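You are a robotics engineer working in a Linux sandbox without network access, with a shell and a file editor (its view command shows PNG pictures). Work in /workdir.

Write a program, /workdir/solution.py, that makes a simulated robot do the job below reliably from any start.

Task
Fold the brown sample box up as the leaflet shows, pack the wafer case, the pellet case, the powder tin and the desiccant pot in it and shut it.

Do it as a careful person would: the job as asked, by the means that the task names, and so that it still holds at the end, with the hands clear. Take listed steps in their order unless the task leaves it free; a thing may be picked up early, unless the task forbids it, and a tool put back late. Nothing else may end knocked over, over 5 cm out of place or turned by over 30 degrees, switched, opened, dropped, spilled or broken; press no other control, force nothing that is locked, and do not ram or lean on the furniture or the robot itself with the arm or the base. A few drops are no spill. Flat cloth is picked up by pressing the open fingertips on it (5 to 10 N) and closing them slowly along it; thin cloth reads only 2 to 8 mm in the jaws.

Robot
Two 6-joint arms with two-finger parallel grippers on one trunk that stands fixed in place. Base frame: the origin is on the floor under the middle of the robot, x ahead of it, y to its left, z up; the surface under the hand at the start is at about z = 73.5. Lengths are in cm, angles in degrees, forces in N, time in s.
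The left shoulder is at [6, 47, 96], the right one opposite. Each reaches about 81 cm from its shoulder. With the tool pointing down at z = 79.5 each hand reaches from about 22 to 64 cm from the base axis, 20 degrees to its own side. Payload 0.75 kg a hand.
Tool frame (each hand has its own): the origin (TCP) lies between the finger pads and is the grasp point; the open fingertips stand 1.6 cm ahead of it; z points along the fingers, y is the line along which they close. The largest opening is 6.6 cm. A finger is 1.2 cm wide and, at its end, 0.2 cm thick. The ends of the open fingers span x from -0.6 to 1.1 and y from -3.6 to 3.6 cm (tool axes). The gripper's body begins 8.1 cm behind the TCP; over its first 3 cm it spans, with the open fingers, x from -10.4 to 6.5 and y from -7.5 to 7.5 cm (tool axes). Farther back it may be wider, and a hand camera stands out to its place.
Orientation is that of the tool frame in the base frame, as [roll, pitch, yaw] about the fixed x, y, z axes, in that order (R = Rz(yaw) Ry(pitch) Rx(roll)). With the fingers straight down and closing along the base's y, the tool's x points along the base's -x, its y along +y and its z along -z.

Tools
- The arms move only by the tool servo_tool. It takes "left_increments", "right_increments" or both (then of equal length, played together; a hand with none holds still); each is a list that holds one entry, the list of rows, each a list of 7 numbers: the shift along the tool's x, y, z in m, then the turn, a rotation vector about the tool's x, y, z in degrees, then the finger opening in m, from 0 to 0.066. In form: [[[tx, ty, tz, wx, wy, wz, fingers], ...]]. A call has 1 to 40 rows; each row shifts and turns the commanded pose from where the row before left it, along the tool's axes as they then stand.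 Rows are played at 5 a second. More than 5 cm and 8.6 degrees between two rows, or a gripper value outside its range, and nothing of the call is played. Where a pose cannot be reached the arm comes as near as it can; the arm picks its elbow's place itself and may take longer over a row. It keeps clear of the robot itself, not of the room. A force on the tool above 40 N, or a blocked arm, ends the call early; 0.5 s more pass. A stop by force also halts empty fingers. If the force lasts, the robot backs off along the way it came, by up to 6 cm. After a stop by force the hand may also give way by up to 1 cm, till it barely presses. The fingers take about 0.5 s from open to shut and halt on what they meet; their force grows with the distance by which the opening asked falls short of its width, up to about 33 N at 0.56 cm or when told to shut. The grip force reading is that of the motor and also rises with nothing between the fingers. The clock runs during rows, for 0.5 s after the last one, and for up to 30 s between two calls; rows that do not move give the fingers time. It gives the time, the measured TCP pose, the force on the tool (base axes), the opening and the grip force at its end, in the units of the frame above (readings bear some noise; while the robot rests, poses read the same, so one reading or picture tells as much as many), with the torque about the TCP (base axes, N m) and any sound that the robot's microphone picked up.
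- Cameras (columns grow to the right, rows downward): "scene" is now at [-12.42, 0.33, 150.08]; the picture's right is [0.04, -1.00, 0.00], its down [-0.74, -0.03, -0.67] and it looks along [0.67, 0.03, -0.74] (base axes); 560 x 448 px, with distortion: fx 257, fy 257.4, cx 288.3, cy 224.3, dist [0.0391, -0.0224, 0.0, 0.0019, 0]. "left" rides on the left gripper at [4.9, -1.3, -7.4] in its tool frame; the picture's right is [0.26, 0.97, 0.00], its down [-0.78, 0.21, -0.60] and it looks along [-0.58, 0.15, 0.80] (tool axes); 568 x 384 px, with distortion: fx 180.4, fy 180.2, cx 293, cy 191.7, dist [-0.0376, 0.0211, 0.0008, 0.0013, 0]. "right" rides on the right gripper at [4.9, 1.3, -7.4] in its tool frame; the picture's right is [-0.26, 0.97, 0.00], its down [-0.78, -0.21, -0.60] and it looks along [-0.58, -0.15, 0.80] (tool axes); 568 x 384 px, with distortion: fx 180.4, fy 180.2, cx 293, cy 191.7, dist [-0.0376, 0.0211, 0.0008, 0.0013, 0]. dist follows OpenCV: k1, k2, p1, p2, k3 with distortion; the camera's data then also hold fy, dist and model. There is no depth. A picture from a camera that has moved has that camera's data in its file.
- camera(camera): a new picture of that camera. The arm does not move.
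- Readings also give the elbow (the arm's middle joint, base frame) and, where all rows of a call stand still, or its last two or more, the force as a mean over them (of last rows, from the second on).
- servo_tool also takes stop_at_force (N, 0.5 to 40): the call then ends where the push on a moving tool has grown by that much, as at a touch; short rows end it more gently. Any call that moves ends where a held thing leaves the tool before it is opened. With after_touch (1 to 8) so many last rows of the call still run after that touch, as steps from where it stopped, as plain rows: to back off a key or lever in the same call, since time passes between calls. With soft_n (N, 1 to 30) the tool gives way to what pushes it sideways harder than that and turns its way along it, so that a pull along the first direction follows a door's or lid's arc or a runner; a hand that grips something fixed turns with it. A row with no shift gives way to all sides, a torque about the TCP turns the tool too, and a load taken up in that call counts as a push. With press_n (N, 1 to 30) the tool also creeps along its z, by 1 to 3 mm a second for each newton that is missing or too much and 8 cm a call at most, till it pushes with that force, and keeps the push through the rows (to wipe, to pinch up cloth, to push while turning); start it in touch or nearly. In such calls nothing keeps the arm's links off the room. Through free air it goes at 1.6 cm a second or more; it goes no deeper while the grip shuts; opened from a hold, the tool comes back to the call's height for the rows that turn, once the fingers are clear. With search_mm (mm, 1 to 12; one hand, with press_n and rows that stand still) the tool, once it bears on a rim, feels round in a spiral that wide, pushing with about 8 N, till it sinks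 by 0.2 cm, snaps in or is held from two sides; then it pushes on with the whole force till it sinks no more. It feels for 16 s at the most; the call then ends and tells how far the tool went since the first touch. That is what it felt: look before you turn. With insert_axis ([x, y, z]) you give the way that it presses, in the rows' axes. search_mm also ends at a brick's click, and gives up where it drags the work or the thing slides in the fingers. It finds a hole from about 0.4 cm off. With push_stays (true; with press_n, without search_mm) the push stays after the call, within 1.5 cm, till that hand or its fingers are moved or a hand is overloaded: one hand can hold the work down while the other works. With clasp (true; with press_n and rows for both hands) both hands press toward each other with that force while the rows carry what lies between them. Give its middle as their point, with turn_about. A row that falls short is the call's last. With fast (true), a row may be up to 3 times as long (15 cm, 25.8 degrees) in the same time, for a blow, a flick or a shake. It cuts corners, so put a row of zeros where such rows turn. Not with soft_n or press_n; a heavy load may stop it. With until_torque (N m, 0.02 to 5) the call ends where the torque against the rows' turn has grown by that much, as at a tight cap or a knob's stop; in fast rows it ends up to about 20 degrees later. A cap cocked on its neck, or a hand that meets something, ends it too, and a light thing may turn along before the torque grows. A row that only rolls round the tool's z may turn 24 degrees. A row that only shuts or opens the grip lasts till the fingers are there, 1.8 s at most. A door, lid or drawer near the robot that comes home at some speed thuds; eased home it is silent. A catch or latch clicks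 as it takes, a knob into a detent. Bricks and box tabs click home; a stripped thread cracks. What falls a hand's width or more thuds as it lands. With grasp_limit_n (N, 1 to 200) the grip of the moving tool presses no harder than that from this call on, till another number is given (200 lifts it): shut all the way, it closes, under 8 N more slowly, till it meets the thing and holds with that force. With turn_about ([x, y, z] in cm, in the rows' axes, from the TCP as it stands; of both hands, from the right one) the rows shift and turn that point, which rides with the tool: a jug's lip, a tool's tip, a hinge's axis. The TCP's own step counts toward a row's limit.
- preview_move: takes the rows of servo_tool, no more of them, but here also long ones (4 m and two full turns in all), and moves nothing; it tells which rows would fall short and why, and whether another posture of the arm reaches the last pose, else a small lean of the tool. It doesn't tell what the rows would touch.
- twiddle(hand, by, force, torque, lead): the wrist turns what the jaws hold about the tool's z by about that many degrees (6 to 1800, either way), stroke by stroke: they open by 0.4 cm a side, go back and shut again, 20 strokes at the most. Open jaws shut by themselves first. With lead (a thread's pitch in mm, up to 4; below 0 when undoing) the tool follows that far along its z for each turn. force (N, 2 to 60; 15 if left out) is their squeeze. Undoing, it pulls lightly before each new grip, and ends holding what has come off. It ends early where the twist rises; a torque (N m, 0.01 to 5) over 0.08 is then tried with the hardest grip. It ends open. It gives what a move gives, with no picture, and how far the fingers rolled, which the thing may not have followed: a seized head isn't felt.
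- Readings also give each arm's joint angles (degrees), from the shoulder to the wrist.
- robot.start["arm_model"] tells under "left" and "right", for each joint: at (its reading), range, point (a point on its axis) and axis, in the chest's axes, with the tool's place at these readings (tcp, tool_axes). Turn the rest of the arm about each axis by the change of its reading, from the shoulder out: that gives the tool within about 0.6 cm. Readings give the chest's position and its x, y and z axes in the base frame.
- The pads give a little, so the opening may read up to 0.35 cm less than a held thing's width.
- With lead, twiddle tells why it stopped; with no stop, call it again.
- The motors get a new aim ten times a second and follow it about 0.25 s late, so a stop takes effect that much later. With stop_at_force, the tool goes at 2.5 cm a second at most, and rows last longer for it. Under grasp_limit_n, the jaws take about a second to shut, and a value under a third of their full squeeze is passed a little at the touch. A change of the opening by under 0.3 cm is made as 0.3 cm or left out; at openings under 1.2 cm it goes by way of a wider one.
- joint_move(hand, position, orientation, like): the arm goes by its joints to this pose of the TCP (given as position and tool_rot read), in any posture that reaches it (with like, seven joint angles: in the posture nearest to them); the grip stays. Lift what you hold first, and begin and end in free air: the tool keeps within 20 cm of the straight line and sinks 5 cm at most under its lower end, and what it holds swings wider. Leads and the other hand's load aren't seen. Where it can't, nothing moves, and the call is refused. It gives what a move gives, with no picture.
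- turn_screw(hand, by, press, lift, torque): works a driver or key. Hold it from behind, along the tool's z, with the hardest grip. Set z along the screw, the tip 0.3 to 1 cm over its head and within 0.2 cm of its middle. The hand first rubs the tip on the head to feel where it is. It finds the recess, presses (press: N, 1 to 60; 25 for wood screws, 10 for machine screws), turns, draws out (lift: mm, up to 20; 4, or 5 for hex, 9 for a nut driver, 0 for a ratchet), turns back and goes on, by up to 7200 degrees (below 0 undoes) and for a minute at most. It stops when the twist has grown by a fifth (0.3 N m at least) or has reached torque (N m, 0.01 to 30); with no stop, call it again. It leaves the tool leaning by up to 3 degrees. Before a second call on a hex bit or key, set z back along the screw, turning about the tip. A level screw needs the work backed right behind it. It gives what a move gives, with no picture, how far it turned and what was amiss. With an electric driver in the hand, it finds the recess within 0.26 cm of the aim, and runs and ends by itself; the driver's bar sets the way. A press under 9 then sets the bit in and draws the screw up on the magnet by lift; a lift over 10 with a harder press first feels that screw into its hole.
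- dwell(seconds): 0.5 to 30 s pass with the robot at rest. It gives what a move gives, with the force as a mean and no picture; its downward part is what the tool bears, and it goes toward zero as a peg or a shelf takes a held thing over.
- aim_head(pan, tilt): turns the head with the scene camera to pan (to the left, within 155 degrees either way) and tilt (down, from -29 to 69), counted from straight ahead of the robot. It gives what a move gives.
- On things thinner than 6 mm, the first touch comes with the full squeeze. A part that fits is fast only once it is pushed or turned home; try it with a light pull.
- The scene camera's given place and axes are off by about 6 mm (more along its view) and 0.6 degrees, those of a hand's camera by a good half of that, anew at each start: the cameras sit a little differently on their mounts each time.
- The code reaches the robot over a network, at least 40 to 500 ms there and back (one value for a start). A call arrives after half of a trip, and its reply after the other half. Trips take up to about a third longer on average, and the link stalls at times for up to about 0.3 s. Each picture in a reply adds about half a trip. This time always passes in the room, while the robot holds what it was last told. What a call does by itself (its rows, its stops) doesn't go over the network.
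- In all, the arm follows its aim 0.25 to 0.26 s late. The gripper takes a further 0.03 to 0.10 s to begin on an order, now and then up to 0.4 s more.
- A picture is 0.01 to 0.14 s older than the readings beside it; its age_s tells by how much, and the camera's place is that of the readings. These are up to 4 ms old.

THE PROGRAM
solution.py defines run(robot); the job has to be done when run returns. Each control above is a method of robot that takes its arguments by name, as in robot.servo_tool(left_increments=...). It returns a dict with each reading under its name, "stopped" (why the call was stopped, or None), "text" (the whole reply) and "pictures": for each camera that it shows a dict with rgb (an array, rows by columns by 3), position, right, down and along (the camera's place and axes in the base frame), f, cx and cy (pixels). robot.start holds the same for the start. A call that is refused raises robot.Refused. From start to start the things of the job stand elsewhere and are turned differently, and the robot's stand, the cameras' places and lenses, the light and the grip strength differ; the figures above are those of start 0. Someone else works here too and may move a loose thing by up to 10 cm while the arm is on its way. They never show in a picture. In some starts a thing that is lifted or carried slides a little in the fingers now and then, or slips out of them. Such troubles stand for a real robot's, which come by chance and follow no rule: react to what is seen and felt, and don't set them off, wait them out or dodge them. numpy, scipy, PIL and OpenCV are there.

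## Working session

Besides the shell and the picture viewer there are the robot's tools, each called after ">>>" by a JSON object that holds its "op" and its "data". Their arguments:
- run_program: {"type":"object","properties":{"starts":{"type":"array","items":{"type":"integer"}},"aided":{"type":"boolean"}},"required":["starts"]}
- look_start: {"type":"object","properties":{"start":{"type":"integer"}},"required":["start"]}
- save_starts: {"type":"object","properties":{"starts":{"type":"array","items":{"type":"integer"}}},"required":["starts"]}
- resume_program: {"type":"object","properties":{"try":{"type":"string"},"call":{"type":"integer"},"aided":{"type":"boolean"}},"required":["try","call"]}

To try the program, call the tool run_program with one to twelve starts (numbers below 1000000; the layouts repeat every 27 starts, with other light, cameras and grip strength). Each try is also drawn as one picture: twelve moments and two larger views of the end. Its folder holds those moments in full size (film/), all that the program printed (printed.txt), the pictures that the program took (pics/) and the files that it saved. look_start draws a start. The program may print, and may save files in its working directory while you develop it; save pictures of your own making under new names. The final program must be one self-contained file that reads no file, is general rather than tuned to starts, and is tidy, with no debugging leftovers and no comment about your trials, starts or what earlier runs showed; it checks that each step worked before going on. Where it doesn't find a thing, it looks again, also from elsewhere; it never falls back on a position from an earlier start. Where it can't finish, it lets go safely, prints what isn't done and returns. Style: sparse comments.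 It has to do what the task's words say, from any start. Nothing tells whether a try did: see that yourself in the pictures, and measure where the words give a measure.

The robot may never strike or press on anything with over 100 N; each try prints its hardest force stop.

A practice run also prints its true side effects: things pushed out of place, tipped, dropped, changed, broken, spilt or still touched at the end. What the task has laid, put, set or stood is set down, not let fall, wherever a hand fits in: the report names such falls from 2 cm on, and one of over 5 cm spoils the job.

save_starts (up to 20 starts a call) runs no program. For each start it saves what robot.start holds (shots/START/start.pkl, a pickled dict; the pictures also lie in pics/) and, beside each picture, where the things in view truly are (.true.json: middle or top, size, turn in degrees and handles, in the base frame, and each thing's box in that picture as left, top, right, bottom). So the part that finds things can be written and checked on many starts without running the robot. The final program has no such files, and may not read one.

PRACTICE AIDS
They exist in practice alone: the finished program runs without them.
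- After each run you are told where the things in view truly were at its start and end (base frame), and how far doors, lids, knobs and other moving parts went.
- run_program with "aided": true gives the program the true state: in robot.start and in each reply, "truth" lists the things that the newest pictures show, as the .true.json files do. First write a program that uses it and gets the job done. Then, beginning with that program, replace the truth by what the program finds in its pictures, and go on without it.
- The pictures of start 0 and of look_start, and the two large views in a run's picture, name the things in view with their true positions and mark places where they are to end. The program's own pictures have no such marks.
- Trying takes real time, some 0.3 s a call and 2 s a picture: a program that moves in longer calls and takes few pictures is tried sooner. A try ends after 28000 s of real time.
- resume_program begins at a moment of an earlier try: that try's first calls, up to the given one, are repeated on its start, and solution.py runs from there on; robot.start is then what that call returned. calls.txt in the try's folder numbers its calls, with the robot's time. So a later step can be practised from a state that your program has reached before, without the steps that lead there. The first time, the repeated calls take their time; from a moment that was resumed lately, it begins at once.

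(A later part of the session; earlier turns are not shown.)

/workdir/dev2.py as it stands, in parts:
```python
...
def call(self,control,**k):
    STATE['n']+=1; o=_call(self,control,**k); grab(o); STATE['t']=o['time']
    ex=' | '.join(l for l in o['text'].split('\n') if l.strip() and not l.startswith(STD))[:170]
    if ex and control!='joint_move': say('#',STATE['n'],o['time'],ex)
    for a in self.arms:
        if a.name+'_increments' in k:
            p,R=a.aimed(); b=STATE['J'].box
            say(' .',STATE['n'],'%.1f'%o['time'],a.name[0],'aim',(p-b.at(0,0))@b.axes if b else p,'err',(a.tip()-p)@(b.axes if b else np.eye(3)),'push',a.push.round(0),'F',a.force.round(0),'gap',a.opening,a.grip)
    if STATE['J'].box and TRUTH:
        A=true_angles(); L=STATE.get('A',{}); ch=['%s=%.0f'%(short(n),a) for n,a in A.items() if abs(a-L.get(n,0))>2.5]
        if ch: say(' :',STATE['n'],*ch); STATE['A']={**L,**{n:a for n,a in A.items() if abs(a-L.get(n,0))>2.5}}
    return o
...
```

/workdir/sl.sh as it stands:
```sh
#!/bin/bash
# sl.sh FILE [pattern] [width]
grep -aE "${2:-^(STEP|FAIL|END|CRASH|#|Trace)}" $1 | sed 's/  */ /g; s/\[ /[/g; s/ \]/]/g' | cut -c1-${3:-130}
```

>>> {"op": "run_program", "data": {"starts": [54,55,58,69], "aided": true}}

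```text
start 54: the program ran to its end; ended at 669 s after 270 calls; force stops 4, the hardest at 40 N; side effects: none; picture: runs/036_start54/film.png
truly, at the start (base frame, cm): brown sample box middle [45.7, 13.6, 73.6], turned -169.0 degrees; wafer case middle [57.3, 34.9, 74.4], turned 119.0 degrees; brown sample box inside top [45.8, 13.4, 73.8], turned -169.0 degrees; pellet case middle [50.2, 45.5, 74.4], turned 161.0 degrees; powder tin middle [55.1, -35.3, 74.5], turned -173.0 degrees; desiccant pot middle [42.0, -20.1, 74.5], turned 95.0 degrees; brown sample box inner wall middle [42.7, 28.8, 73.6], turned to 0.0 degrees (shut 90.0, open 0.0); brown sample box wall top middle [43.3, 26.1, 73.6], turned to -0.0 degrees (shut 90.0, open 0.0); brown sample box front wall middle [43.8, 23.4, 73.6], turned to -0.0 degrees (shut 90.0, open 0.0); brown sample box left front ear middle [54.1, 25.6, 73.6], turned to -0.0 degrees (shut 90.0, open 0.0); brown sample box right front ear middle [33.4, 21.6, 73.6], turned to -0.0 degrees (shut 90.0, open 0.0); brown sample box right back ear middle [37.3, 1.7, 73.6], turned to 0.0 degrees (shut 90.0, open 0.0); brown sample box right lid wing middle [40.2, -7.8, 73.6], turned to 0.0 degrees (shut 90.0, open 0.0); brown sample box left side middle [56.1, 15.6, 73.6], turned to -0.0 degrees (shut 90.0, open 0.0); brown sample box right side middle [35.4, 11.5, 73.6], turned to -0.0 degrees (shut 90.0, open 0.0); brown sample box lid middle [49.5, -5.7, 73.6], turned to 0.0 degrees (shut 90.0, open 0.0)
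truly, at the end (base frame, cm): brown sample box middle [41.4, 0.3, 73.7], turned 178.0 degrees; wafer case middle [57.3, 34.9, 74.4], turned 119.0 degrees; brown sample box inside top [41.4, 0.1, 73.8], turned 178.0 degrees; pellet case middle [50.2, 45.5, 74.4], turned 161.0 degrees; powder tin middle [55.1, -35.3, 74.5], turned -173.0 degrees; desiccant pot middle [41.7, -35.3, 74.5], turned 77.0 degrees; brown sample box lid flap middle [40.6, -28.4, 73.7], turned to 0.2 degrees (shut 90.0, open 0.0); brown sample box right lid wing middle [31.3, -19.4, 73.7], turned to 0.2 degrees (shut 90.0, open 0.0); brown sample box lid middle [40.8, -19.3, 73.6], turned to 0.0 degrees (shut 90.0, open 0.0); column lid middle [56.1, 69.5, 74.5], turned -180.0 degrees; relief valve middle [63.0, 61.5, 75.5], turned -180.0 degrees; brown sample box inner wall middle [41.8, 15.8, 73.7], turned to 0.1 degrees (shut 90.0, open 0.0); brown sample box left lid wing middle [50.4, -19.9, 73.7], turned to 0.3 degrees (shut 90.0, open 0.0); brown sample box wall top middle [41.7, 13.1, 73.7], turned to 0.6 degrees (shut 90.0, open 0.0); brown sample box right front ear middle [34.7, 8.3, 77.2], turned to 80.2 degrees (shut 90.0, open 0.0); brown sample box front wall middle [41.7, 10.4, 73.7], turned to -0.0 degrees (shut 90.0, open 0.0)
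truly, parts that move: brown sample box inner wall turns from 90 (shut) to 0 (open) degrees: 0 at the start, -0.5 to 14.5 on the way, 0.1 at the end; brown sample box wall top turns from 90 (shut) to 0 (open) degrees: -0 at the start, -0.2 to 14.3 on the way, 0.6 at the end; brown sample box front wall turns from 90 (shut) to 0 (open) degrees: -0 at the start, -0.2 to 0.2 on the way, -0 at the end; brown sample box left front ear turns from 90 (shut) to 0 (open) degrees: -0 at the start, -20.7 to 157.7 on the way, 80.6 at the end; brown sample box right front ear turns from 90 (shut) to 0 (open) degrees: -0 at the start, -24.5 to 155.8 on the way, 80.2 at the end; brown sample box right back ear turns from 90 (shut) to 0 (open) degrees: 0 at the start, -24.4 to 164.2 on the way, 84.6 at the end; brown sample box right lid wing turns from 90 (shut) to 0 (open) degrees: 0 at the start, 0 to 0.3 on the way, 0.2 at the end; brown sample box left side turns from 90 (shut) to 0 (open) degrees: -0 at the start, -0 to 144.6 on the way, 73.6 at the end
Trying again: stopped in row 3 (left hand): the force on the tool passed its limit at 40 N (the readings are from after the stop); the commanded pose is now the measured one
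Trying again: stopped in row 3 (left hand): the force on the tool passed its limit at 40 N (the readings are from after the stop); the commanded pose is now the measured one
Trying again: stopped in row 16 (left hand): the force on the tool passed its limit at 40 N (the readings are from after the stop); the commanded pose is now the measured one
Trying again: stopped in row 3 (left hand): the force on the tool passed its limit at 40 N (the readings are from after the stop); the commanded pose is now the measured one
Not done: lock the front wall; fold the far wing up; fold the near wing up; fold the flap up; square the back ears; pack the wafer case; pack the pellet case; pack the powder tin; pack the desiccant pot; raise the back wall; shut the lid

start 55: the program ran to its end; ended at 187 s after 111 calls; force stops 2, the hardest at 40 N; side effects: courier box front is still touched; courier box roll is still touched; picture: runs/036_start55/film.png
truly, at the start (base frame, cm): brown sample box middle [46.7, 19.8, 73.6], turned -1.0 degrees; wafer case middle [31.0, 33.3, 74.4], turned -71.0 degrees; brown sample box inside top [46.7, 20.0, 73.8], turned -1.0 degrees; pellet case middle [34.4, 54.0, 74.4], turned 169.0 degrees; powder tin middle [48.7, -22.9, 74.5], turned -118.0 degrees; desiccant pot middle [34.0, 2.4, 74.5], turned 149.0 degrees; brown sample box left front ear middle [36.1, 9.7, 73.6], turned to -0.0 degrees (shut 90.0, open 0.0); brown sample box inner wall middle [46.5, 4.3, 73.6], turned to 0.0 degrees (shut 90.0, open 0.0); brown sample box left lid wing middle [37.5, 39.8, 73.6], turned to 0.0 degrees (shut 90.0, open 0.0); brown sample box wall top middle [46.6, 7.0, 73.6], turned to -0.0 degrees (shut 90.0, open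 0.0); brown sample box front wall middle [46.6, 9.7, 73.6], turned to -0.0 degrees (shut 90.0, open 0.0); brown sample box lid flap middle [47.1, 48.5, 73.6], turned to 0.0 degrees (shut 90.0, open 0.0); brown sample box lid middle [47.0, 39.4, 73.6], turned to 0.0 degrees (shut 90.0, open 0.0); brown sample box left back ear middle [36.3, 29.9, 73.6], turned to 0.0 degrees (shut 90.0, open 0.0); brown sample box left side middle [36.2, 19.9, 73.6], turned to -0.0 degrees (shut 90.0, open 0.0); brown sample box back wall middle [46.9, 29.9, 73.6], turned to -0.0 degrees (shut 90.0, open 0.0)
truly, at the end (base frame, cm): brown sample box middle [34.1, -40.3, 88.5], turned 1.0 degrees; wafer case middle [44.0, 57.7, 74.4], turned 15.0 degrees; brown sample box inside top [34.1, -40.1, 88.5], turned 1.0 degrees; pellet case middle [34.4, 54.0, 74.4], turned 169.0 degrees; powder tin middle [51.2, -30.5, 74.5], turned -127.0 degrees; brown sample box front wall middle [34.7, -48.7, 94.0], turned to 3.8 degrees (shut 90.0, open 0.0); brown sample box wall top middle [34.9, -50.9, 95.6], turned to 3.0 degrees (shut 90.0, open 0.0); brown sample box inner wall middle [35.0, -53.0, 97.4], turned to 0.4 degrees (shut 90.0, open 0.0); brown sample box left front ear middle [24.2, -49.1, 94.8], turned to 0.1 degrees (shut 90.0, open 0.0); brown sample box left side middle [23.6, -40.5, 89.2], turned to 0.4 degrees (shut 90.0, open 0.0); brown sample box right front ear middle [45.2, -48.7, 93.2], turned to 0.1 degrees (shut 90.0, open 0.0); brown sample box right side middle [44.6, -40.1, 87.7], turned to 0.2 degrees (shut 90.0, open 0.0); brown sample box back wall middle [33.5, -31.7, 83.2], turned to 3.5 degrees (shut 90.0, open 0.0); brown sample box left back ear middle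 [23.0, -32.1, 83.9], turned to 0.5 degrees (shut 90.0, open 0.0); brown sample box right back ear middle [44.0, -31.6, 82.3], turned to -0.0 degrees (shut 90.0, open 0.0); brown sample box lid middle [33.0, -23.2, 78.9], turned to 3.2 degrees (shut 90.0, open 0.0)
truly, parts that move: brown sample box left front ear turns from 90 (shut) to 0 (open) degrees: -0 at the start, -0 to 0.1 on the way, 0.1 at the end; brown sample box inner wall turns from 90 (shut) to 0 (open) degrees: 0 at the start, 0 to 0.6 on the way, 0.4 at the end; brown sample box left lid wing turns from 90 (shut) to 0 (open) degrees: 0 at the start, 0 to 0.4 on the way, 0.4 at the end; brown sample box wall top turns from 90 (shut) to 0 (open) degrees: -0 at the start, -0.4 to 6.7 on the way, 3 at the end; brown sample box front wall turns from 90 (shut) to 0 (open) degrees: -0 at the start, -0.1 to 3.8 on the way, 3.8 at the end; brown sample box lid flap turns from 90 (shut) to 0 (open) degrees: 0 at the start, 0 to 0.4 on the way, 0.4 at the end; brown sample box lid turns from 90 (shut) to 0 (open) degrees: 0 at the start, 0 to 3.3 on the way, 3.2 at the end; brown sample box left back ear turns from 90 (shut) to 0 (open) degrees: 0 at the start, 0 to 0.5 on the way, 0.5 at the end
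Trying again: stopped in row 13 (right hand): the force on the tool passed its limit at 40 N (the readings are from after the stop); the commanded pose is now the measured one
Trying again: stopped in row 13 (left hand): the force on the tool passed its limit at 40 N (the readings are from after the stop); the commanded pose is now the measured one
Trying again: the box is not to be seen
Trying again: the box is not to be seen
Trying again: the box is not to be seen
Trying again: the box is not to be seen
Not done: fold the near side up; fold the far side up; fold the back ears in; fold the front ears in; lock the front wall; fold the far wing up; fold the near wing up; fold the flap up; square the back ears; pack the wafer case; pack the pellet case; pack the powder tin; pack the desiccant pot; raise the back wall; shut the lid

start 58: the program ran to its end; ended at 728 s after 316 calls; force stops 2, the hardest at 40 N; side effects: none; picture: runs/036_start58/film.png
truly, at the start (base frame, cm): brown sample box middle [44.4, 3.1, 73.6], turned 31.0 degrees; wafer case middle [62.8, 38.1, 74.4], turned 130.0 degrees; brown sample box inside top [44.4, 3.3, 73.8], turned 31.0 degrees; pellet case middle [52.8, 53.3, 74.4], turned 126.0 degrees; powder tin middle [49.0, -32.5, 74.5], turned 89.0 degrees; desiccant pot middle [42.7, -25.6, 74.5], turned 63.0 degrees; brown sample box left front ear middle [40.7, -11.1, 73.6], turned to -0.0 degrees (shut 90.0, open 0.0); brown sample box left side middle [35.4, -2.3, 73.6], turned to 0.0 degrees (shut 90.0, open 0.0); brown sample box front wall middle [49.6, -5.5, 73.6], turned to -0.0 degrees (shut 90.0, open 0.0); brown sample box wall top middle [51.0, -7.8, 73.6], turned to -0.0 degrees (shut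 90.0, open 0.0); brown sample box inner wall middle [52.4, -10.2, 73.6], turned to 0.0 degrees (shut 90.0, open 0.0); brown sample box left back ear middle [30.3, 6.3, 73.6], turned to 0.0 degrees (shut 90.0, open 0.0); brown sample box right lid wing middle [42.4, 25.1, 73.6], turned to 0.0 degrees (shut 90.0, open 0.0); brown sample box right front ear middle [58.8, -0.2, 73.6], turned to -0.0 degrees (shut 90.0, open 0.0); brown sample box lid flap middle [29.7, 27.8, 73.6], turned to 0.0 degrees (shut 90.0, open 0.0); brown sample box lid middle [34.4, 20.0, 73.6], turned to -0.0 degrees (shut 90.0, open 0.0)
truly, at the end (base frame, cm): brown sample box middle [39.6, -5.2, 73.7], turned -4.0 degrees; wafer case middle [62.8, 38.1, 74.4], turned 130.0 degrees; brown sample box inside top [39.6, -5.0, 73.8], turned -4.0 degrees; pellet case middle [52.8, 53.3, 74.4], turned 126.0 degrees; powder tin middle [49.0, -32.5, 74.5], turned 89.0 degrees; desiccant pot middle [38.8, -34.0, 74.5], turned 54.0 degrees; brown sample box lid flap middle [41.6, 23.4, 73.7], turned to 0.4 degrees (shut 90.0, open 0.0); brown sample box inner wall middle [38.5, -20.7, 73.7], turned to 0.2 degrees (shut 90.0, open 0.0); brown sample box wall top middle [38.6, -18.0, 73.7], turned to 0.5 degrees (shut 90.0, open 0.0); brown sample box left front ear middle [29.6, -14.7, 75.9], turned to -12.7 degrees (shut 90.0, open 0.0); brown sample box left lid wing middle [31.5, 15.4, 73.7], turned to 1.1 degrees (shut 90.0, open 0.0); brown sample box front wall middle [38.8, -15.3, 73.7], turned to 0.0 degrees (shut 90.0, open 0.0); brown sample box lid middle [40.9, 14.4, 73.6], turned to 0.0 degrees (shut 90.0, open 0.0); brown sample box right front ear middle [49.3, -16.2, 74.1], turned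 to 0.2 degrees (shut 90.0, open 0.0); column lid middle [56.1, 74.5, 74.5], turned 180.0 degrees; brown sample box right lid wing middle [50.5, 14.0, 73.7], turned to 0.3 degrees (shut 90.0, open 0.0)
truly, parts that move: brown sample box left front ear turns from 90 (shut) to 0 (open) degrees: -0 at the start, -31.9 to 0.2 on the way, -12.7 at the end; brown sample box left side turns from 90 (shut) to 0 (open) degrees: 0 at the start, 0 to 147.5 on the way, 77.5 at the end; brown sample box front wall turns from 90 (shut) to 0 (open) degrees: -0 at the start, -0.2 to 0.2 on the way, 0 at the end; brown sample box wall top turns from 90 (shut) to 0 (open) degrees: -0 at the start, -0 to 1.2 on the way, 0.5 at the end; brown sample box inner wall turns from 90 (shut) to 0 (open) degrees: 0 at the start, 0 to 0.3 on the way, 0.2 at the end; brown sample box left back ear turns from 90 (shut) to 0 (open) degrees: 0 at the start, -31.8 to 0.4 on the way, -12.8 at the end; brown sample box right lid wing turns from 90 (shut) to 0 (open) degrees: 0 at the start, 0 to 0.4 on the way, 0.3 at the end; brown sample box right front ear turns from 90 (shut) to 0 (open) degrees: -0 at the start, -0 to 0.3 on the way, 0.2 at the end
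Trying again: stopped in row 6 (left hand): the force on the tool passed its limit at 40 N (the readings are from after the stop); the commanded pose is now the measured one
Trying again: stopped in row 32 (right hand): the force on the tool passed its limit at 40 N (the readings are from after the stop); the commanded pose is now the measured one
Not done: fold the far side up; fold the back ears in; fold the front ears in; lock the front wall; fold the far wing up; fold the near wing up; fold the flap up; square the back ears; pack the wafer case; pack the pellet case; pack the powder tin; pack the desiccant pot; raise the back wall; shut the lid

start 69: the program ran to its end; ended at 705 s after 285 calls; force stops 5, the hardest at 40 N; side effects: none; picture: runs/036_start69/film.png
truly, at the start (base frame, cm): brown sample box middle [40.6, 3.1, 73.6], turned 9.0 degrees; wafer case middle [54.0, 37.8, 74.4], turned 139.0 degrees; brown sample box inside top [40.5, 3.2, 73.8], turned 9.0 degrees; pellet case middle [41.7, 45.6, 74.4], turned 145.0 degrees; powder tin middle [70.8, -23.6, 74.5], turned 25.0 degrees; desiccant pot middle [34.7, -21.2, 74.5], turned -125.0 degrees; brown sample box lid flap middle [35.9, 31.4, 73.6], turned to 0.0 degrees (shut 90.0, open 0.0); brown sample box right lid wing middle [46.8, 24.3, 73.6], turned to 0.0 degrees (shut 90.0, open 0.0); brown sample box lid middle [37.4, 22.4, 73.6], turned to 0.0 degrees (shut 90.0, open 0.0); brown sample box left front ear middle [31.8, -8.7, 73.6], turned to -0.0 degrees (shut 90.0, open 0.0); brown sample box left side middle [30.1, 1.4, 73.6], turned to 0.0 degrees (shut 90.0, open 0.0); brown sample box left lid wing middle [28.0, 21.2, 73.6], turned to 0.0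 degrees (shut 90.0, open 0.0); brown sample box back wall middle [38.9, 13.0, 73.6], turned to -0.0 degrees (shut 90.0, open 0.0); brown sample box right back ear middle [49.4, 14.6, 73.6], turned to 0.0 degrees (shut 90.0, open 0.0); brown sample box front wall middle [42.2, -6.9, 73.6], turned to -0.0 degrees (shut 90.0, open 0.0); brown sample box wall top middle [42.6, -9.6, 73.6], turned to -0.0 degrees (shut 90.0, open 0.0)
truly, at the end (base frame, cm): brown sample box middle [41.2, 0.1, 73.6], turned -4.0 degrees; wafer case middle [54.0, 37.8, 74.4], turned 139.0 degrees; brown sample box inside top [41.3, 0.3, 73.8], turned -4.0 degrees; pellet case middle [41.7, 45.6, 74.4], turned 145.0 degrees; powder tin middle [70.8, -23.6, 74.5], turned 25.0 degrees; desiccant pot middle [37.8, -34.0, 74.5], turned -145.0 degrees; brown sample box lid flap middle [43.0, 28.7, 73.7], turned to 0.3 degrees (shut 90.0, open 0.0); brown sample box left lid wing middle [33.0, 20.6, 73.7], turned to 0.7 degrees (shut 90.0, open 0.0); brown sample box lid middle [42.5, 19.7, 73.7], turned to -0.1 degrees (shut 90.0, open 0.0); column lid middle [56.1, 69.5, 74.5], turned 180.0 degrees; brown sample box inner wall middle [40.3, -15.4, 74.1], turned to 6.9 degrees (shut 90.0, open 0.0); relief valve middle [63.0, 61.5, 75.5], turned 180.0 degrees; brown sample box right lid wing middle [52.0, 19.4, 73.7], turned to 0.3 degrees (shut 90.0, open 0.0); brown sample box wall top middle [40.4, -12.7, 73.7], turned to 1.5 degrees (shut 90.0, open 0.0); brown sample box left back ear middle [34.9, 8.0, 77.0], turned to 86.9 degrees (shut 90.0, open 0.0); brown sample box left front ear middle [34.1, -7.2, 77.1], turned to 82.1 degrees (shut 90.0, open 0.0)
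truly, parts that move: brown sample box lid flap turns from 90 (shut) to 0 (open) degrees: 0 at the start, 0 to 0.3 on the way, 0.3 at the end; brown sample box right lid wing turns from 90 (shut) to 0 (open) degrees: 0 at the start, 0 to 0.4 on the way, 0.3 at the end; brown sample box lid turns from 90 (shut) to 0 (open) degrees: 0 at the start, -0.2 to 0.1 on the way, -0.1 at the end; brown sample box left front ear turns from 90 (shut) to 0 (open) degrees: -0 at the start, -37.3 to 160.1 on the way, 82.1 at the end; brown sample box left side turns from 90 (shut) to 0 (open) degrees: 0 at the start, 0 to 150.4 on the way, 63.4 at the end; brown sample box left lid wing turns from 90 (shut) to 0 (open) degrees: 0 at the start, 0 to 0.9 on the way, 0.7 at the end; brown sample box back wall turns from 90 (shut) to 0 (open) degrees: -0 at the start, -0.1 to 0.2 on the way, 0.1 at the end; brown sample box right back ear turns from 90 (shut) to 0 (open) degrees: 0 at the start, -20.8 to 158.5 on the way, 82.6 at the end
Trying again: stopped in row 6 (left hand): the force on the tool passed its limit at 40 N (the readings are from after the stop); the commanded pose is now the measured one
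Trying again: stopped in row 13 (left hand): the force on the tool passed its limit at 40 N (the readings are from after the stop); the commanded pose is now the measured one
Trying again: stopped in row 3 (right hand): the force on the tool passed its limit at 40 N (the readings are from after the stop); the commanded pose is now the measured one
Trying again: stopped in row 16 (right hand): the force on the tool passed its limit at 40 N (the readings are from after the stop); the commanded pose is now the measured one
Trying again: stopped in row 16 (right hand): the force on the tool passed its limit at 40 N (the readings are from after the stop); the commanded pose is now the measured one
Not done: lock the front wall; fold the far wing up; fold the near wing up; fold the flap up; square the back ears; pack the wafer case; pack the pellet case; pack the powder tin; pack the desiccant pot; raise the back wall; shut the lid
```

```bash
cd /workdir && ./sl.sh runs/036_start54/log.txt '^(STEP|FAIL|END|CRASH|#|LOOK|FIND)' 150 | head -75
```

```text
STEP calibrate call 0 t 0
LOOK 4 1 0.90 [47.5 14.4 11.5]
LOOK 30 1 0.90 [47.5 14.4 11.5] d [1.8 0.8 0.5]
STEP make_room call 30 t 40.3
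LOOK 32 1 0.90 [45.7 13.8 11.5] d [-0. 0.2 0.5]
FIND 34 des 0.91 [42.2 -19.8] d [0.2 0.3 1.]
STEP park desiccant pot call 34 t 49.7
LOOK 40 1 0.90 [45.7 13.9 11.6] d [-0. 0.3 0.6]
LOOK 44 3 0.94 [45.7 13.8 11.5] d [0. 0.2 0.5]
STEP fold_side -1 call 44 t 73.8
LOOK 50 3 0.95 [45. 4.7 -0.2] d [0.1 0.2 0.8] nS=0/0 nFE=0/0 nBE=0/0
LOOK 56 3 0.94 [44.2 3. -1.1] d [0.1 0.2 0.9] nS=0/0 nFE=0/0 nBE=0/0
LOOK 64 3 0.94 [45. 3.1 0.3] d [0.1 0.2 0.3] nS=1/1 nFE=0/0 nBE=0/0
LOOK 72 3 0.95 [45.8 3.3 1.1] d [0.1 0.3 0.1] nS=3/4 nFE=6/0 nBE=0/0
LOOK 81 3 0.95 [46.8 3. -2.9] d [0. 0.2 0.1] nS=77/77 nFE=-17/-16 nBE=-17/-16
STEP fold_side 1 call 81 t 165.7
LOOK 87 3 0.95 [42.1 6. 3.4] d [0. 0.2 0.4] fS=0/0 fFE=0/0 fBE=0/0
LOOK 95 3 0.95 [41.6 5.9 4.2] d [0.1 0.2 0.2] fS=0/1 fFE=0/0 fBE=0/0
LOOK 103 3 0.95 [41.1 5.7 5.2] d [0.1 0.2 0.2] fS=-0/0 fFE=0/0 fBE=0/0
LOOK 112 3 0.95 [40.9 5.9 6.6] d [-0. 0.2 0.6] fS=1/1 fFE=0/0 fBE=0/0
STEP fold_side 1 call 112 t 244.7
LOOK 120 3 0.94 [40.4 5.7 7.3] d [0.1 0.2 0.3] fS=2/3 fFE=0/0 fBE=0/0
LOOK 128 3 0.94 [39.8 5.5 8.3] d [0.1 0.2 0.3] fS=9/10 fFE=0/0 fBE=0/0
LOOK 137 3 0.93 [39.4 5.7 10.3] d [0. 0.2 0.3] fS=78/77 fFE=-11/-9 fBE=-11/-9
STEP fold_ears back call 137 t 313.0
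LOOK 143 3 0.94 [41.8 5.9 5.7] d [0. 0.2 0.7] nS=75/76 nBE=-16/-16 fS=78/77 fBE=-12/-9
LOOK 153 3 0.95 [41.9 5.8 5.7] d [0.1 0.2 0.7] nS=74/74 nBE=84/85 fS=70/68 fBE=82/82
STEP fold_ears front call 153 t 357.4
LOOK 165 3 0.96 [41.9 5.8 5.7] d [0. 0.2 0.7] nS=76/77 nFE=88/81 fS=75/74 fFE=83/83
STEP lock_front call 165 t 399.0
# 169 417.3 stops so far: 1, the hardest at 40 N | stopped in row 3 (left hand): the force on the tool passed its limit at 40 N (the readings are from
FAIL lock_front stopped in row 3 (left hand): the force on the tool passed its limit at 40 N (the readings are from after the 
STEP regroup call 169 t 417.3
# 170 420.4 stops so far: 1, the hardest at 40 N
STEP make_room call 170 t 420.4
# 171 424.8 stops so far: 1, the hardest at 40 N
LOOK 173 1 0.92 [43.3 6.5 5.9] d [-0. 0.3 0.9] front=0/-0 top=0/1 inner=0/1 nFE=88/81
# 174 432.3 stops so far: 1, the hardest at 40 N
LOOK 177 3 0.96 [43.3 6.4 5.9] d [0. 0.2 0.9] front=0/-0 top=0/1 inner=0/1 nFE=88/81
STEP lock_front call 177 t 432.3
# 178 438.4 stops so far: 1, the hardest at 40 N
# 179 442.1 stops so far: 1, the hardest at 40 N
# 180 444.6 stops so far: 1, the hardest at 40 N
LOOK 183 3 0.96 [42. 3.9 6.4] d [0. 0.2 0.4] front=0/-0 top=0/-0 inner=0/1 nFE=88/80
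# 184 450.3 stops so far: 1, the hardest at 40 N
# 185 454.0 stops so far: 1, the hardest at 40 N
# 186 456.4 stops so far: 1, the hardest at 40 N
LOOK 189 3 0.96 [41.8 5.8 6.3] d [0. 0.2 0.3] front=0/-0 top=0/0 inner=1/1 nFE=88/80
# 190 460.1 stops so far: 1, the hardest at 40 N
# 191 467.9 stops so far: 1, the hardest at 40 N
# 192 471.6 stops so far: 1, the hardest at 40 N
# 193 473.0 stops so far: 2, the hardest at 40 N | stopped in row 3 (left hand): the force on the tool passed its limit at 40 N (the readings are from
FAIL lock_front stopped in row 3 (left hand): the force on the tool passed its limit at 40 N (the readings are from after the 
STEP regroup call 193 t 473.0
# 194 475.7 stops so far: 2, the hardest at 40 N
STEP make_room call 194 t 475.7
# 195 480.3 stops so far: 2, the hardest at 40 N
LOOK 197 1 0.91 [42.1 5.7 4.5] d [-0. 0.3 0.5] front=1/-0 top=0/1 inner=0/1 nS=76/60 nFE=88/80
# 198 487.8 stops so far: 2, the hardest at 40 N
LOOK 201 3 0.92 [42.1 5.7 4.5] d [0. 0.3 0.5] front=1/-0 top=0/1 inner=1/1 nS=76/60 nFE=88/80
STEP lock_front call 201 t 487.8
# 202 491.6 stops so far: 2, the hardest at 40 N
# 203 500.6 stops so far: 2, the hardest at 40 N
# 204 504.4 stops so far: 2, the hardest at 40 N
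# 205 507.9 stops so far: 2, the hardest at 40 N
# 206 510.7 stops so far: 2, the hardest at 40 N
# 207 512.8 stops so far: 2, the hardest at 40 N
# 208 515.5 stops so far: 2, the hardest at 40 N
LOOK 211 3 0.79 [42. 4.7 2.8] d [0. 0.3 0.8] front=-1/-0 top=-1/1 inner=3/-0 nS=76/58 nFE=88/80
# 212 525.0 stops so far: 2, the hardest at 40 N
# 213 527.2 stops so far: 2, the hardest at 40 N
# 214 529.6 stops so far: 2, the hardest at 40 N
# 215 531.4 stops so far: 2, the hardest at 40 N
# 216 534.5 stops so far: 2, the hardest at 40 N
LOOK 219 3 0.89 [41.8 3.7 2.4] d [0.1 0.3 0.4] front=0/0 top=-0/0 inner=-0/-0 nS=76/60 nFE=88/80
```

```bash
cd /workdir && sed -i "s/if l.strip() and not l.startswith(STD))/if l.strip() and not l.startswith(STD+('stops so far',)))/" dev2.py && cat > r.sh <<'EOF'
#!/bin/bash
# r.sh RUN from to : log lines by call number
awk -v a=$2 -v b=$3 '{n=($1=="STEP")?$(NF-2):$2; if(n+0>=a&&n+0<=b&&$0!~/^# [0-9.]+ [0-9.]+ stops so far[^|]*$/)print}' runs/$1*/log.txt | sed 's/  */ /g; s/\[ /[/g; s/ \]/]/g; s/\. / /g; s/\.\]/]/g' | cut -c1-${4:-135}
EOF
chmod +x r.sh; ./r.sh 036_start54 44 112
```

```text
LOOK 44 3 0.94 [45.7 13.8 11.5] d [0 0.2 0.5]
STEP fold_side -1 call 44 t 73.8
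  45 79.5 l aim [-1.62 -10.5 0.35] err [-0.09 -0.35 -0.1] push [0 0 -10] F [-3 2 19] gap 0.0 24.8
  45 79.5 r aim [-4 20 0.35] err [0.19 0.85 0.1] push [0 0 -10] F [-6 -8 26] gap 2.09 1.1
  46 83.4 l aim [-3.54 -0.39 0.35] err [0.99 -0.77 -0.06] push [0 -5 -10] F [-3 12 17] gap 0.0 25.0
  46 83.4 r aim [-11.96 29.02 0.35] err [-0.02 0.5 -0.22] push [-2 -4 -10] F [7 4 6] gap 0.0 11.3
  47 86.1 l aim [-3.8 -12 12] err [0.04 -0.09 -0.55] push [0 0 0] F [7 -5 -3] gap 0.0 24.5
  47 86.1 r aim [-3.8 24 12] err [-0.2 -0.02 -0.32] push [0 0 0] F [8 3 -2] gap 0.0 11.7
LOOK 50 3 0.95 [45 4.7 -0.2] d [0.1 0.2 0.8] nS=0/0 nFE=0/0 nBE=0/0
  51 91.9 l aim [-2.99 -10.5 0.35] err [-0.1 -0.21 -0.15] push [0 0 -10] F [-3 3 19] gap 0.0 25.4
  51 91.9 r aim [-2.87 20 0.35] err [-0.15 0.09 -0.26] push [0 0 -10] F [1 1 17] gap 0.0 10.9
  52 95.6 l aim [-4.18 -8.74 0.35] err [0.46 -0.28 -0.13] push [-3 -4 -10] F [-3 9 17] gap 0.0 25.0
  52 95.6 r aim [-3.93 21.76 0.35] err [-0.23 0.11 -0.24] push [-3 -4 -10] F [7 7 7] gap 0.0 11.1
  53 98.0 l aim [-3.8 -12 12] err [0.06 -0.17 -0.57] push [0 0 0] F [8 -4 -2] gap 0.0 25.6
  53 98.0 r aim [-3.8 24 12] err [0.16 0.06 -0.25] push [0 0 0] F [7 3 -2] gap 0.0 10.7
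LOOK 56 3 0.94 [44.2 3 -1.1] d [0.1 0.2 0.9] nS=0/0 nFE=0/0 nBE=0/0
  57 106.4 l aim [-9.41 -5.5 0.26] err [-0.97 0.01 -0.1] push [3 -0 -22] F [-7 2 32] gap 6.6 0.9
  58 109.3 l aim [-8.92 -5.5 0.32] err [-0.83 0.26 -0.05] push [3 -0 -22] F [-14 12 31] gap 5.63 8.7
 : 58 nS=4
  59 112.0 l aim [-8.72 -5.5 1.31] err [-0.35 0.28 -0.09] push [3 -0 -22] F [-9 6 25] gap 4.83 0.0
 : 59 nS=1
  60 114.1 l aim [-10.85 -5.5 2.63] err [-0.11 -0.33 -0.81] push [0 0 0] F [8 -9 -4] gap 6.26 0.0
  61 118.3 l aim [-4.45 -12 12] err [-0.13 -0.08 -0.48] push [0 0 0] F [8 -6 -1] gap 6.26 0.1
  61 118.3 r aim [-3.78 24 12] err [0.03 0.04 -0.17] push [0 0 0] F [6 2 -2] gap 0.0 10.9
LOOK 64 3 0.94 [45 3.1 0.3] d [0.1 0.2 0.3] nS=1/1 nFE=0/0 nBE=0/0
  65 126.7 l aim [-9.41 -5.5 0.26] err [-1.05 0 -0.12] push [3 0 -22] F [-6 2 36] gap 6.6 2.1
  66 129.7 l aim [-8.92 -5.5 0.32] err [-0.99 0.24 -0.01] push [3 0 -22] F [-14 9 30] gap 5.52 8.7
 : 66 nS=4
  67 131.9 l aim [-8.72 -5.5 1.31] err [-0.68 0.25 -0.11] push [3 0 -22] F [-12 6 27] gap 5.01 0.1
  68 134.0 l aim [-10.85 -5.5 2.63] err [-0.15 -0.31 -0.87] push [0 0 0] F [9 -8 -4] gap 6.28 0.1
  69 138.2 l aim [-4.96 -12 12] err [-0.08 -0.01 -0.53] push [0 0 0] F [7 -5 -2] gap 6.28 0.0
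  69 138.2 r aim [-5 24 12] err [-0.04 -0.07 -0.22] push [0 0 0] F [-5 -2 0] gap 0.0 11.4
LOOK 72 3 0.95 [45.8 3.3 1.1] d [0.1 0.3 0.1] nS=3/4 nFE=6/0 nBE=0/0
  73 144.2 l aim [-13.95 -4.5 7] err [-0.08 -0.11 -0.27] push [0 0 0] F [1 -2 2] gap 6.28 0.0
  74 148.6 r aim [2 5 0.35] err [0.01 0.08 -0.17] push [0 0 -18] F [1 2 22] gap 0.0 10.9
  75 155.9 l aim [-2.68 -4.5 1.85] err [0.35 -0.79 0.23] push [5 0 -13] F [-13 12 26] gap 4.09 3.3
 : 75 nS=146 nFE=-24 nBE=-24
  76 158.8 l aim [-8.17 -4.5 8.45] err [-0.21 -0.35 -0.75] push [0 0 0] F [0 -0 -5] gap 3.98 0.0
 : 76 nS=77 nFE=-16 nBE=-16
  77 162.6 l aim [-5 -12 12] err [-0.27 -0.11 -0.48] push [0 0 0] F [7 -5 -3] gap 3.98 0.1
  78 165.7 l aim [-5 -12 12] err [-0.33 -0.12 -0.52] push [0 0 0] F [5 -4 -4] gap 3.98 0.1
  78 165.7 r aim [-5 24 12] err [-0.09 -0.15 -0.22] push [0 0 0] F [6 2 -4] gap 0.0 10.8
LOOK 81 3 0.95 [46.8 3 -2.9] d [0 0.2 0.1] nS=77/77 nFE=-17/-16 nBE=-17/-16
STEP fold_side 1 call 81 t 165.7
  82 171.5 l aim [-4 -10.5 0.35] err [-0.14 -0.09 -0.08] push [0 0 -10] F [-2 2 20] gap 0.0 22.7
  82 171.5 r aim [-3.85 20 0.35] err [-0.25 0.09 -0.18] push [0 0 -10] F [-0 0 15] gap 0.0 11.2
  83 175.3 l aim [-10.89 -12.74 0.35] err [0.23 -0.2 -0.07] push [-5 2 -10] F [9 -4 8] gap 0.0 23.2
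  83 175.3 r aim [-6.57 17.45 0.35] err [-0.27 0.12 -0.14] push [-3 4 -10] F [4 -1 6] gap 0.0 10.8
  84 177.9 l aim [-0.45 -12 12] err [-0.11 -0.11 -0.45] push [0 0 0] F [2 -1 -3] gap 0.0 23.6
  84 177.9 r aim [-3.59 24 12] err [-0.22 -0.07 -0.42] push [0 0 0] F [6 4 -3] gap 0.0 11.3
LOOK 87 3 0.95 [42.1 6 3.4] d [0 0.2 0.4] fS=0/0 fFE=0/0 fBE=0/0
  88 186.3 l aim [9.41 -5.5 0.26] err [0.78 -0.32 -0.14] push [-3 -0 -22] F [16 -8 26] gap 6.6 0.4
  89 189.3 l aim [8.92 -5.5 0.32] err [0.42 -0.51 -0.03] push [-3 -0 -22] F [10 -4 19] gap 5.22 0.0
  90 191.4 l aim [8.72 -5.5 1.31] err [0.17 -0.42 -0.13] push [-3 -0 -22] F [7 -2 18] gap 4.78 0.0
  91 193.7 l aim [10.85 -5.5 2.63] err [-0.33 0.01 -0.59] push [0 0 0] F [-7 6 2] gap 6.26 0.1
  92 198.2 l aim [-1.4 -12 12] err [-0.14 0.06 -0.46] push [0 0 0] F [7 -4 -3] gap 6.26 0.0
  92 198.2 r aim [-3.56 24 12] err [-0.15 -0.03 -0.34] push [0 0 0] F [5 3 -2] gap 0.0 11.2
LOOK 95 3 0.95 [41.6 5.9 4.2] d [0.1 0.2 0.2] fS=0/1 fFE=0/0 fBE=0/0
  96 206.5 l aim [9.41 -5.5 0.26] err [0.72 -0.35 -0.11] push [-3 -0 -22] F [1 3 23] gap 6.6 0.1
  97 209.4 l aim [8.92 -5.5 0.32] err [0.62 -0.56 -0.01] push [-3 -0 -22] F [12 -6 18] gap 5.82 8.1
 : 97 fS=4
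  98 211.5 l aim [8.72 -5.5 1.31] err [0.2 -0.57 -0.15] push [-3 -0 -22] F [6 -1 19] gap 4.99 0.2
 : 98 fS=0
  99 213.7 l aim [10.85 -5.5 2.63] err [-0.35 -0.21 -0.63] push [0 0 0] F [-7 6 2] gap 6.28 0.1
  100 218.0 l aim [-0.69 -12 12] err [-0.02 -0.01 -0.49] push [0 0 0] F [7 -5 -3] gap 6.28 0.2
  100 218.0 r aim [-3.32 24 12] err [-0.43 -0.08 -0.18] push [0 0 0] F [0 0 -2] gap 0.0 11.2
LOOK 103 3 0.95 [41.1 5.7 5.2] d [0.1 0.2 0.2] fS=-0/0 fFE=0/0 fBE=0/0
  104 223.5 l aim [13.95 -4.5 7] err [0.01 -0.16 0.21] push [0 0 0] F [-21 10 6] gap 6.28 0.0
  105 227.9 r aim [-2 5 0.35] err [-0.15 -0.01 -0.19] push [0 0 -18] F [-3 -1 22] gap 0.0 11.2
  106 235.1 l aim [2.7 -4.5 2.18] err [-2.06 0.55 -1.34] push [-5 -0 -13] F [1 -0 16] gap 3.91 0.1
  107 238.0 l aim [8.19 -4.5 8.71] err [-0.22 -0.3 -1.22] push [0 0 0] F [0 -0 -4] gap 4.0 0.1
  108 241.5 l aim [0.01 -12 12] err [-0.15 -0.2 -0.54] push [0 0 0] F [7 -3 -4] gap 4.0 0.0
  109 244.7 l aim [0.01 -12 12] err [-0.21 -0.21 -0.57] push [0 0 0] F [5 -3 -2] gap 4.0 0.1
  109 244.7 r aim [-3.24 24 12] err [-0.1 -0.01 -0.62] push [0 0 0] F [7 4 -4] gap 0.0 11.5
LOOK 112 3 0.95 [40.9 5.9 6.6] d [-0 0.2 0.6] fS=1/1 fFE=0/0 fBE=0/0
STEP fold_side 1 call 112 t 244.7
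```

```bash
cd /workdir && ls runs | tr '\n' ' '; grep -n "def pinch_up" -A26 fold.py
```

```text
003_start0 004_start0 005_start23 006_start23 007_start23 008_start23 009_start23 010_start23 011_start10 011_start23 011_start5 012_start23 013_start10 013_start23 013_start5 014_start10 014_start23 014_start5 015_start10 015_start5 016_start10 016_start5 017_start10 017_start5 018_start10 018_start5 019_start10 020_start10 020_start5 021_start10 022_start10 023_start10 023_start23 024_start10 025_start10 026_start10 027_start10 028_start10 029_start10 030_start10 031_start10 032_start10 033_start10 034_start27 035_start27 035_start28 035_start42 035_start44 036_start54 036_start55 036_start58 036_start69 55:    def pinch_up(self, arm, hinge, out, side, length, lean=0.):
56-        """Starts a flat flap: one finger stands beside its crease, the other lifts it by its edge."""
57-        hinge, out, side = self.box.at(*hinge), self.box.axes @ [*out, 0], self.box.axes @ [*side, 0]
58-        gap, press = min(6.6, length + 2.2), -22 * UP - 3 * out
59-        R = hand(out, 4.5, side, lean)
60-        outer, edge = finger(R, out, gap), hinge + length * out
61-        foot = edge - (gap + .25) * out + CARD * UP
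62-        ways = self.rise(arm, 7) + [
63-            Way(edge + .9 * out + 7 * UP, R, gap, point=outer), Way(edge + .9 * out + 1.2 * UP, point=outer),
64-            Way(edge + .9 * out, push=-2 * UP, step=.5, point=outer),
65-            Way(edge - .25 * out, push=-2 * UP - 3 * out, step=.4, point=outer), Way(push=press, rows=4)]
66-        self.move((arm, ways))
67-        ways = []
68-        for tilt in 3, 1.9, .8, -.3, -1.4:
69-            gap -= .32
70-            inner = finger(R, -out, max(gap, length + .8))
71-            ways += [Way(foot, hand(out, tilt, side, lean), gap, press, point=inner), Way(push=press, point=inner)]
72-        self.move((arm, ways), grasp_limit_n=7)
73-        self.move((arm, [Way(foot, hand(out, -22, side, lean), push=press, rows=6, point=inner)]))
74-        self.snap('pinched')
75-        self.move((arm, [Way(push=press / 4, rows=2, point=inner), Way(gap=length + 1.4, point=inner),
76-                         Way(foot + .7 * UP + .4 * out, point=inner),
77-                         Way(edge + .8 * out + 3.8 * UP, rows=2, point=finger(R, out, length + 1.4))]))
78-
79-    def start_flap(self, arm, name, *where):
80-        for _ in range(3):
81-            self.pinch_up(arm, *where)
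```

```bash
cd /workdir && ls runs/0{25,26,27,28,29,30,31}_start10/log.txt; grep -al "pinched" runs/*/log.txt | tr '\n' ' '; grep -a -B3 -A1 "pinched" runs/024_start10/log.txt runs/023_start23/log.txt runs/030_start10/log.txt -h | sed 's/  */ /g; s/\[ /[/g; s/ \]/]/g; s/\. / /g; s/\.\]/]/g' | cut -c1-170 | head -60
```

```text
runs/025_start10/log.txt
runs/026_start10/log.txt
runs/027_start10/log.txt
runs/028_start10/log.txt
runs/029_start10/log.txt
runs/030_start10/log.txt
runs/031_start10/log.txt
runs/022_start10/log.txt runs/023_start10/log.txt runs/023_start23/log.txt runs/025_start10/log.txt runs/026_start10/log.txt runs/027_start10/log.txt runs/030_start10/log.txt runs/032_start10/log.txt runs/033_start10/log.txt 28.9 r aim [51.35 -12.65 0.1] err [-0.15 -0.27 -0.46] rot [-0.4 0.7 -0] push [-2 0 -20] F [4 -1 13] gap 5.88 0.0
30.1 r aim [51.52 -12.66 0.04] err [-0.31 -0.19 -0.3] rot [-0.4 0.9 -0] push [-2 0 -20] F [6 3 15] gap 5.84 8.0
31.9 r aim [51.29 -12.64 1.19] err [-0.63 -0.21 -0.43] rot [-0.7 1.4 0.3] push [0 0 -20] F [3 4 6] gap 4.67 0.0
 TRUTH pinched False [42.1, -6.2, 73.6] -5.0 0
33.9 r aim [52.26 -12.73 2.58] err [-0.39 0.14 -0.31] rot [-0.2 0.8 0.5] push [0 0 0] F [-0 -1 -4] gap 6.25 0.0
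--
41.0 r aim [51.68 -12.28 0.1] err [-0.23 -0.07 -0.39] rot [-0.3 0.6 0.4] push [-2 0 -20] F [9 7 13] gap 5.86 0.1
42.2 r aim [51.84 -12.29 0.04] err [-0.41 -0.14 -0.27] rot [-0.3 0.8 0.3] push [-2 0 -20] F [-3 -5 16] gap 5.81 10.5
44.5 r aim [51.61 -12.28 1.18] err [-0.64 -0.14 -0.44] rot [-0.5 1.1 0.6] push [0 0 -20] F [-3 -2 12] gap 4.24 0.1
 TRUTH pinched False [42.1, -6.0, 73.6] -5.0 0 Rside=9
46.5 r aim [52.58 -12.35 2.59] err [-0.33 0.18 -0.28] rot [0.1 0.7 0.3] push [0 0 0] F [-2 -2 -4] gap 6.19 0.1
--
53.4 r aim [51.46 -12.35 0.1] err [-0.21 -0.11 -0.48] rot [-0.3 0.7 0.3] push [-2 0 -20] F [7 4 13] gap 5.86 0.0
55.1 r aim [51.63 -12.36 0.04] err [-0.4 -0.13 -0.36] rot [-0.3 1.1 0.2] push [-2 0 -20] F [4 2 16] gap 5.75 8.5
57.5 r aim [51.41 -12.34 1.17] err [-0.24 -0.19 -0.34] rot [-0.1 0.7 0.1] push [0 0 -20] F [4 4 12] gap 4.52 10.5
 TRUTH pinched True [41.5, -5.8, 73.7] -5.0 0 Rside=29
59.5 r aim [52.4 -12.43 2.6] err [-0.33 0.25 -0.25] rot [0.1 0.7 0.6] push [0 0 0] F [-1 -1 -4] gap 6.11 0.0
--
81.6 r aim [30.92 -10.26 0.23] err [0.22 -0.71 -0.39] rot [-0.9 0.6 0.1] push [3 -0 -20] F [2 4 14] gap 6.6 1.2
82.9 r aim [30.8 -10.25 0.18] err [0.38 -0.77 -0.35] rot [-0.9 0.3 0.2] push [2 -0 -20] F [0 -3 16] gap 6.44 7.3
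84.7 r aim [31.04 -10.27 1.58] err [0.44 -0.79 -0.36] rot [-0.8 -0.1 0.6] push [0 0 -20] F [-2 -6 18] gap 6.11 7.5
 TRUTH pinched True [41.6, -5.8, 73.6] -5.0 0 Lside=36 Rbear=-9
87.0 r aim [29.98 -10.16 2.46] err [0.03 -0.15 -0.23] rot [-0.1 0.5 -0.1] push [0 0 0] F [5 7 -4] gap 6.6 0.1
--
164.4 r aim [39.44 -19.94 0.04] err [-9.16 -6.06 4.18] rot [-12.7 -19.5 0.1] push [0 2 -20] F [-1 -2 2] gap 5.55 0.0
165.6 r aim [39.44 -20.15 -0.02] err [-9.16 -5.98 4.26] rot [-12.7 -19.6 0.3] push [0 2 -20] F [-1 -1 2] gap 5.25 0.1
167.4 r aim [39.44 -19.95 0.96] err [-9.52 -5.63 4.05] rot [-11.2 -18.1 1.1] push [0 0 -20] F [-2 -4 2] gap 3.75 0.0
 TRUTH pinched False [39.7, -5.0, 73.6] -1.0 0 Lside=13 Rbear=2 Rside=76
169.4 r aim [39.42 -21 2.7] err [-9.87 -4.4 5.86] rot [-10.4 -19.9 1.8] push [0 0 0] F [4 5 -4] gap 5.65 0.0
--
177.6 r aim [39.7 -19.93 0.04] err [-9.26 -6.03 4.21] rot [-12.8 -19.5 0.5] push [0 2 -20] F [-2 -4 2] gap 5.7 0.1
178.8 r aim [39.7 -20.08 -0.02] err [-9.26 -5.99 4.32] rot [-12.6 -19.5 0.5] push [0 2 -20] F [-2 -4 2] gap 5.29 0.1
180.6 r aim [39.7 -19.87 0.97] err [-9.62 -5.67 4.11] rot [-11.2 -18.4 1.1] push [0 0 -20] F [-2 -5 2] gap 3.79 0.0
 TRUTH pinched False [39.7, -4.9, 73.6] 0.0 0 Lside=13 Rbear=2 Rside=76
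182.6 r aim [39.7 -20.98 2.69] err [-9.95 -4.32 5.97] rot [-10.5 -20.1 1.5] push [0 0 0] F [3 6 -4] gap 5.69 0.1
--
190.7 r aim [39.7 -19.83 0.04] err [-9.23 -5.94 4.2] rot [-12.6 -19.6 0.3] push [0 2 -20] F [-2 -3 2] gap 5.69 0.1
191.9 r aim [39.7 -19.98 -0.02] err [-9.24 -6.02 4.23] rot [-12.7 -19.5 0.3] push [0 2 -20] F [-1 -2 2] gap 5.39 0.1
193.7 r aim [39.7 -19.77 0.99] err [-9.69 -5.68 4.12] rot [-11.4 -18.4 1.1] push [0 0 -20] F [-2 -4 2] gap 3.89 0.1
 TRUTH pinched False [39.7, -4.9, 73.6] 0.0 0 Lside=13 Rbear=2 Rside=76
195.7 r aim [39.7 -20.84 2.67] err [-9.94 -4.31 5.9] rot [-10.5 -20 1.9] push [0 0 0] F [3 5 -4] gap 5.79 0.0
--
273.8 l aim [46.6 11.24 0.24] err [0.43 0.01 -0.08] rot [0.2 -0.6 0.3] push [-3 -0 -22] F [3 2 22] gap 6.25 1.1
276.7 l aim [45.9 11.14 0.31] err [0.51 0.29 -0.07] rot [-0.1 -0 0.8] push [-3 -0 -22] F [12 -4 13] gap 5.81 6.2
278.9 l aim [45.73 11.12 1.14] err [0.32 0.33 0.12] rot [-0.1 0.4 0.9] push [-3 -0 -22] F [7 -2 17] gap 5.52 5.5
 TRUTH pinched [41.1, -12.6, 73.7] 9.0 0 Lbear=87 Lside=91 Rbear=80 Rside=89 Rwing=36 Wtop=87 fW=89 innerW=92
281.5 l aim [48.22 11.47 2.8] err [-0.17 -0.29 -0.14] rot [0.3 0.1 -0.1] push [0 0 0] F [-6 8 2] gap 5.26 0.0
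--
341.1 l aim [36.12 6.45 0.24] err [-0.22 -0.04 -0.13] rot [0.4 0.5 -0.4] push [3 0 -22] F [-2 1 23] gap 6.14 0.0
343.9 l aim [36.83 6.46 0.31] err [-0.75 -0.23 -0.07] rot [0.7 0.5 0.2] push [3 0 -22] F [-13 11 25] gap 5.59 6.3
346.0 l aim [37 6.47 1.14] err [-0.49 -0.34 0.09] rot [0.9 0.3 -0.2] push [3 0 -22] F [-13 10 25] gap 5.32 5.4
 TRUTH pinched [45.4, -16.6, 73.7] 2.0 0 Lbear=87 Lside=91 Lwing=36 Rbear=80 Rside=89 Wtop=87 fW=89 innerW=92
348.5 l aim [34.48 6.42 2.8] err [-0.18 -0.12 -0.6] rot [0.8 0.4 -0.3] push [0 0 0] F [9 -10 -4] gap 5.37 0.1
--
377.3 l aim [42.02 10.59 0.24] err [-0.56 -0.53 -0.05] rot [0.3 0.2 -0.6] push [0 -3 -22] F [3 -1 22] gap 6.09 0.0
380.1 l aim [42.04 9.88 0.31] err [-0.41 -0.01 -0.05] rot [0.4 0.8 -1] push [0 -3 -22] F [-10 12 25] gap 5.79 5.3
382.2 l aim [42.04 9.71 1.15] err [-0.31 -0.29 0.12] rot [0.2 0.8 -0.9] push [0 -3 -22] F [-8 14 25] gap 5.48 5.4
 TRUTH pinched [45.7, -18.1, 73.7] 1.0 0 Lbear=87 Lside=91 Lwing=94 Rbear=80 Rside=89 Rwing=95 Wtop=87 flap=36
385.3 l aim [41.99 12.23 2.79] err [-0.26 -0.15 -0.64] rot [0.4 0.4 -0.3] push [0 0 0] F [10 -12 -4] gap 5.48 0.0grep: runs/024_start10/log.txt: No such file or directory
```

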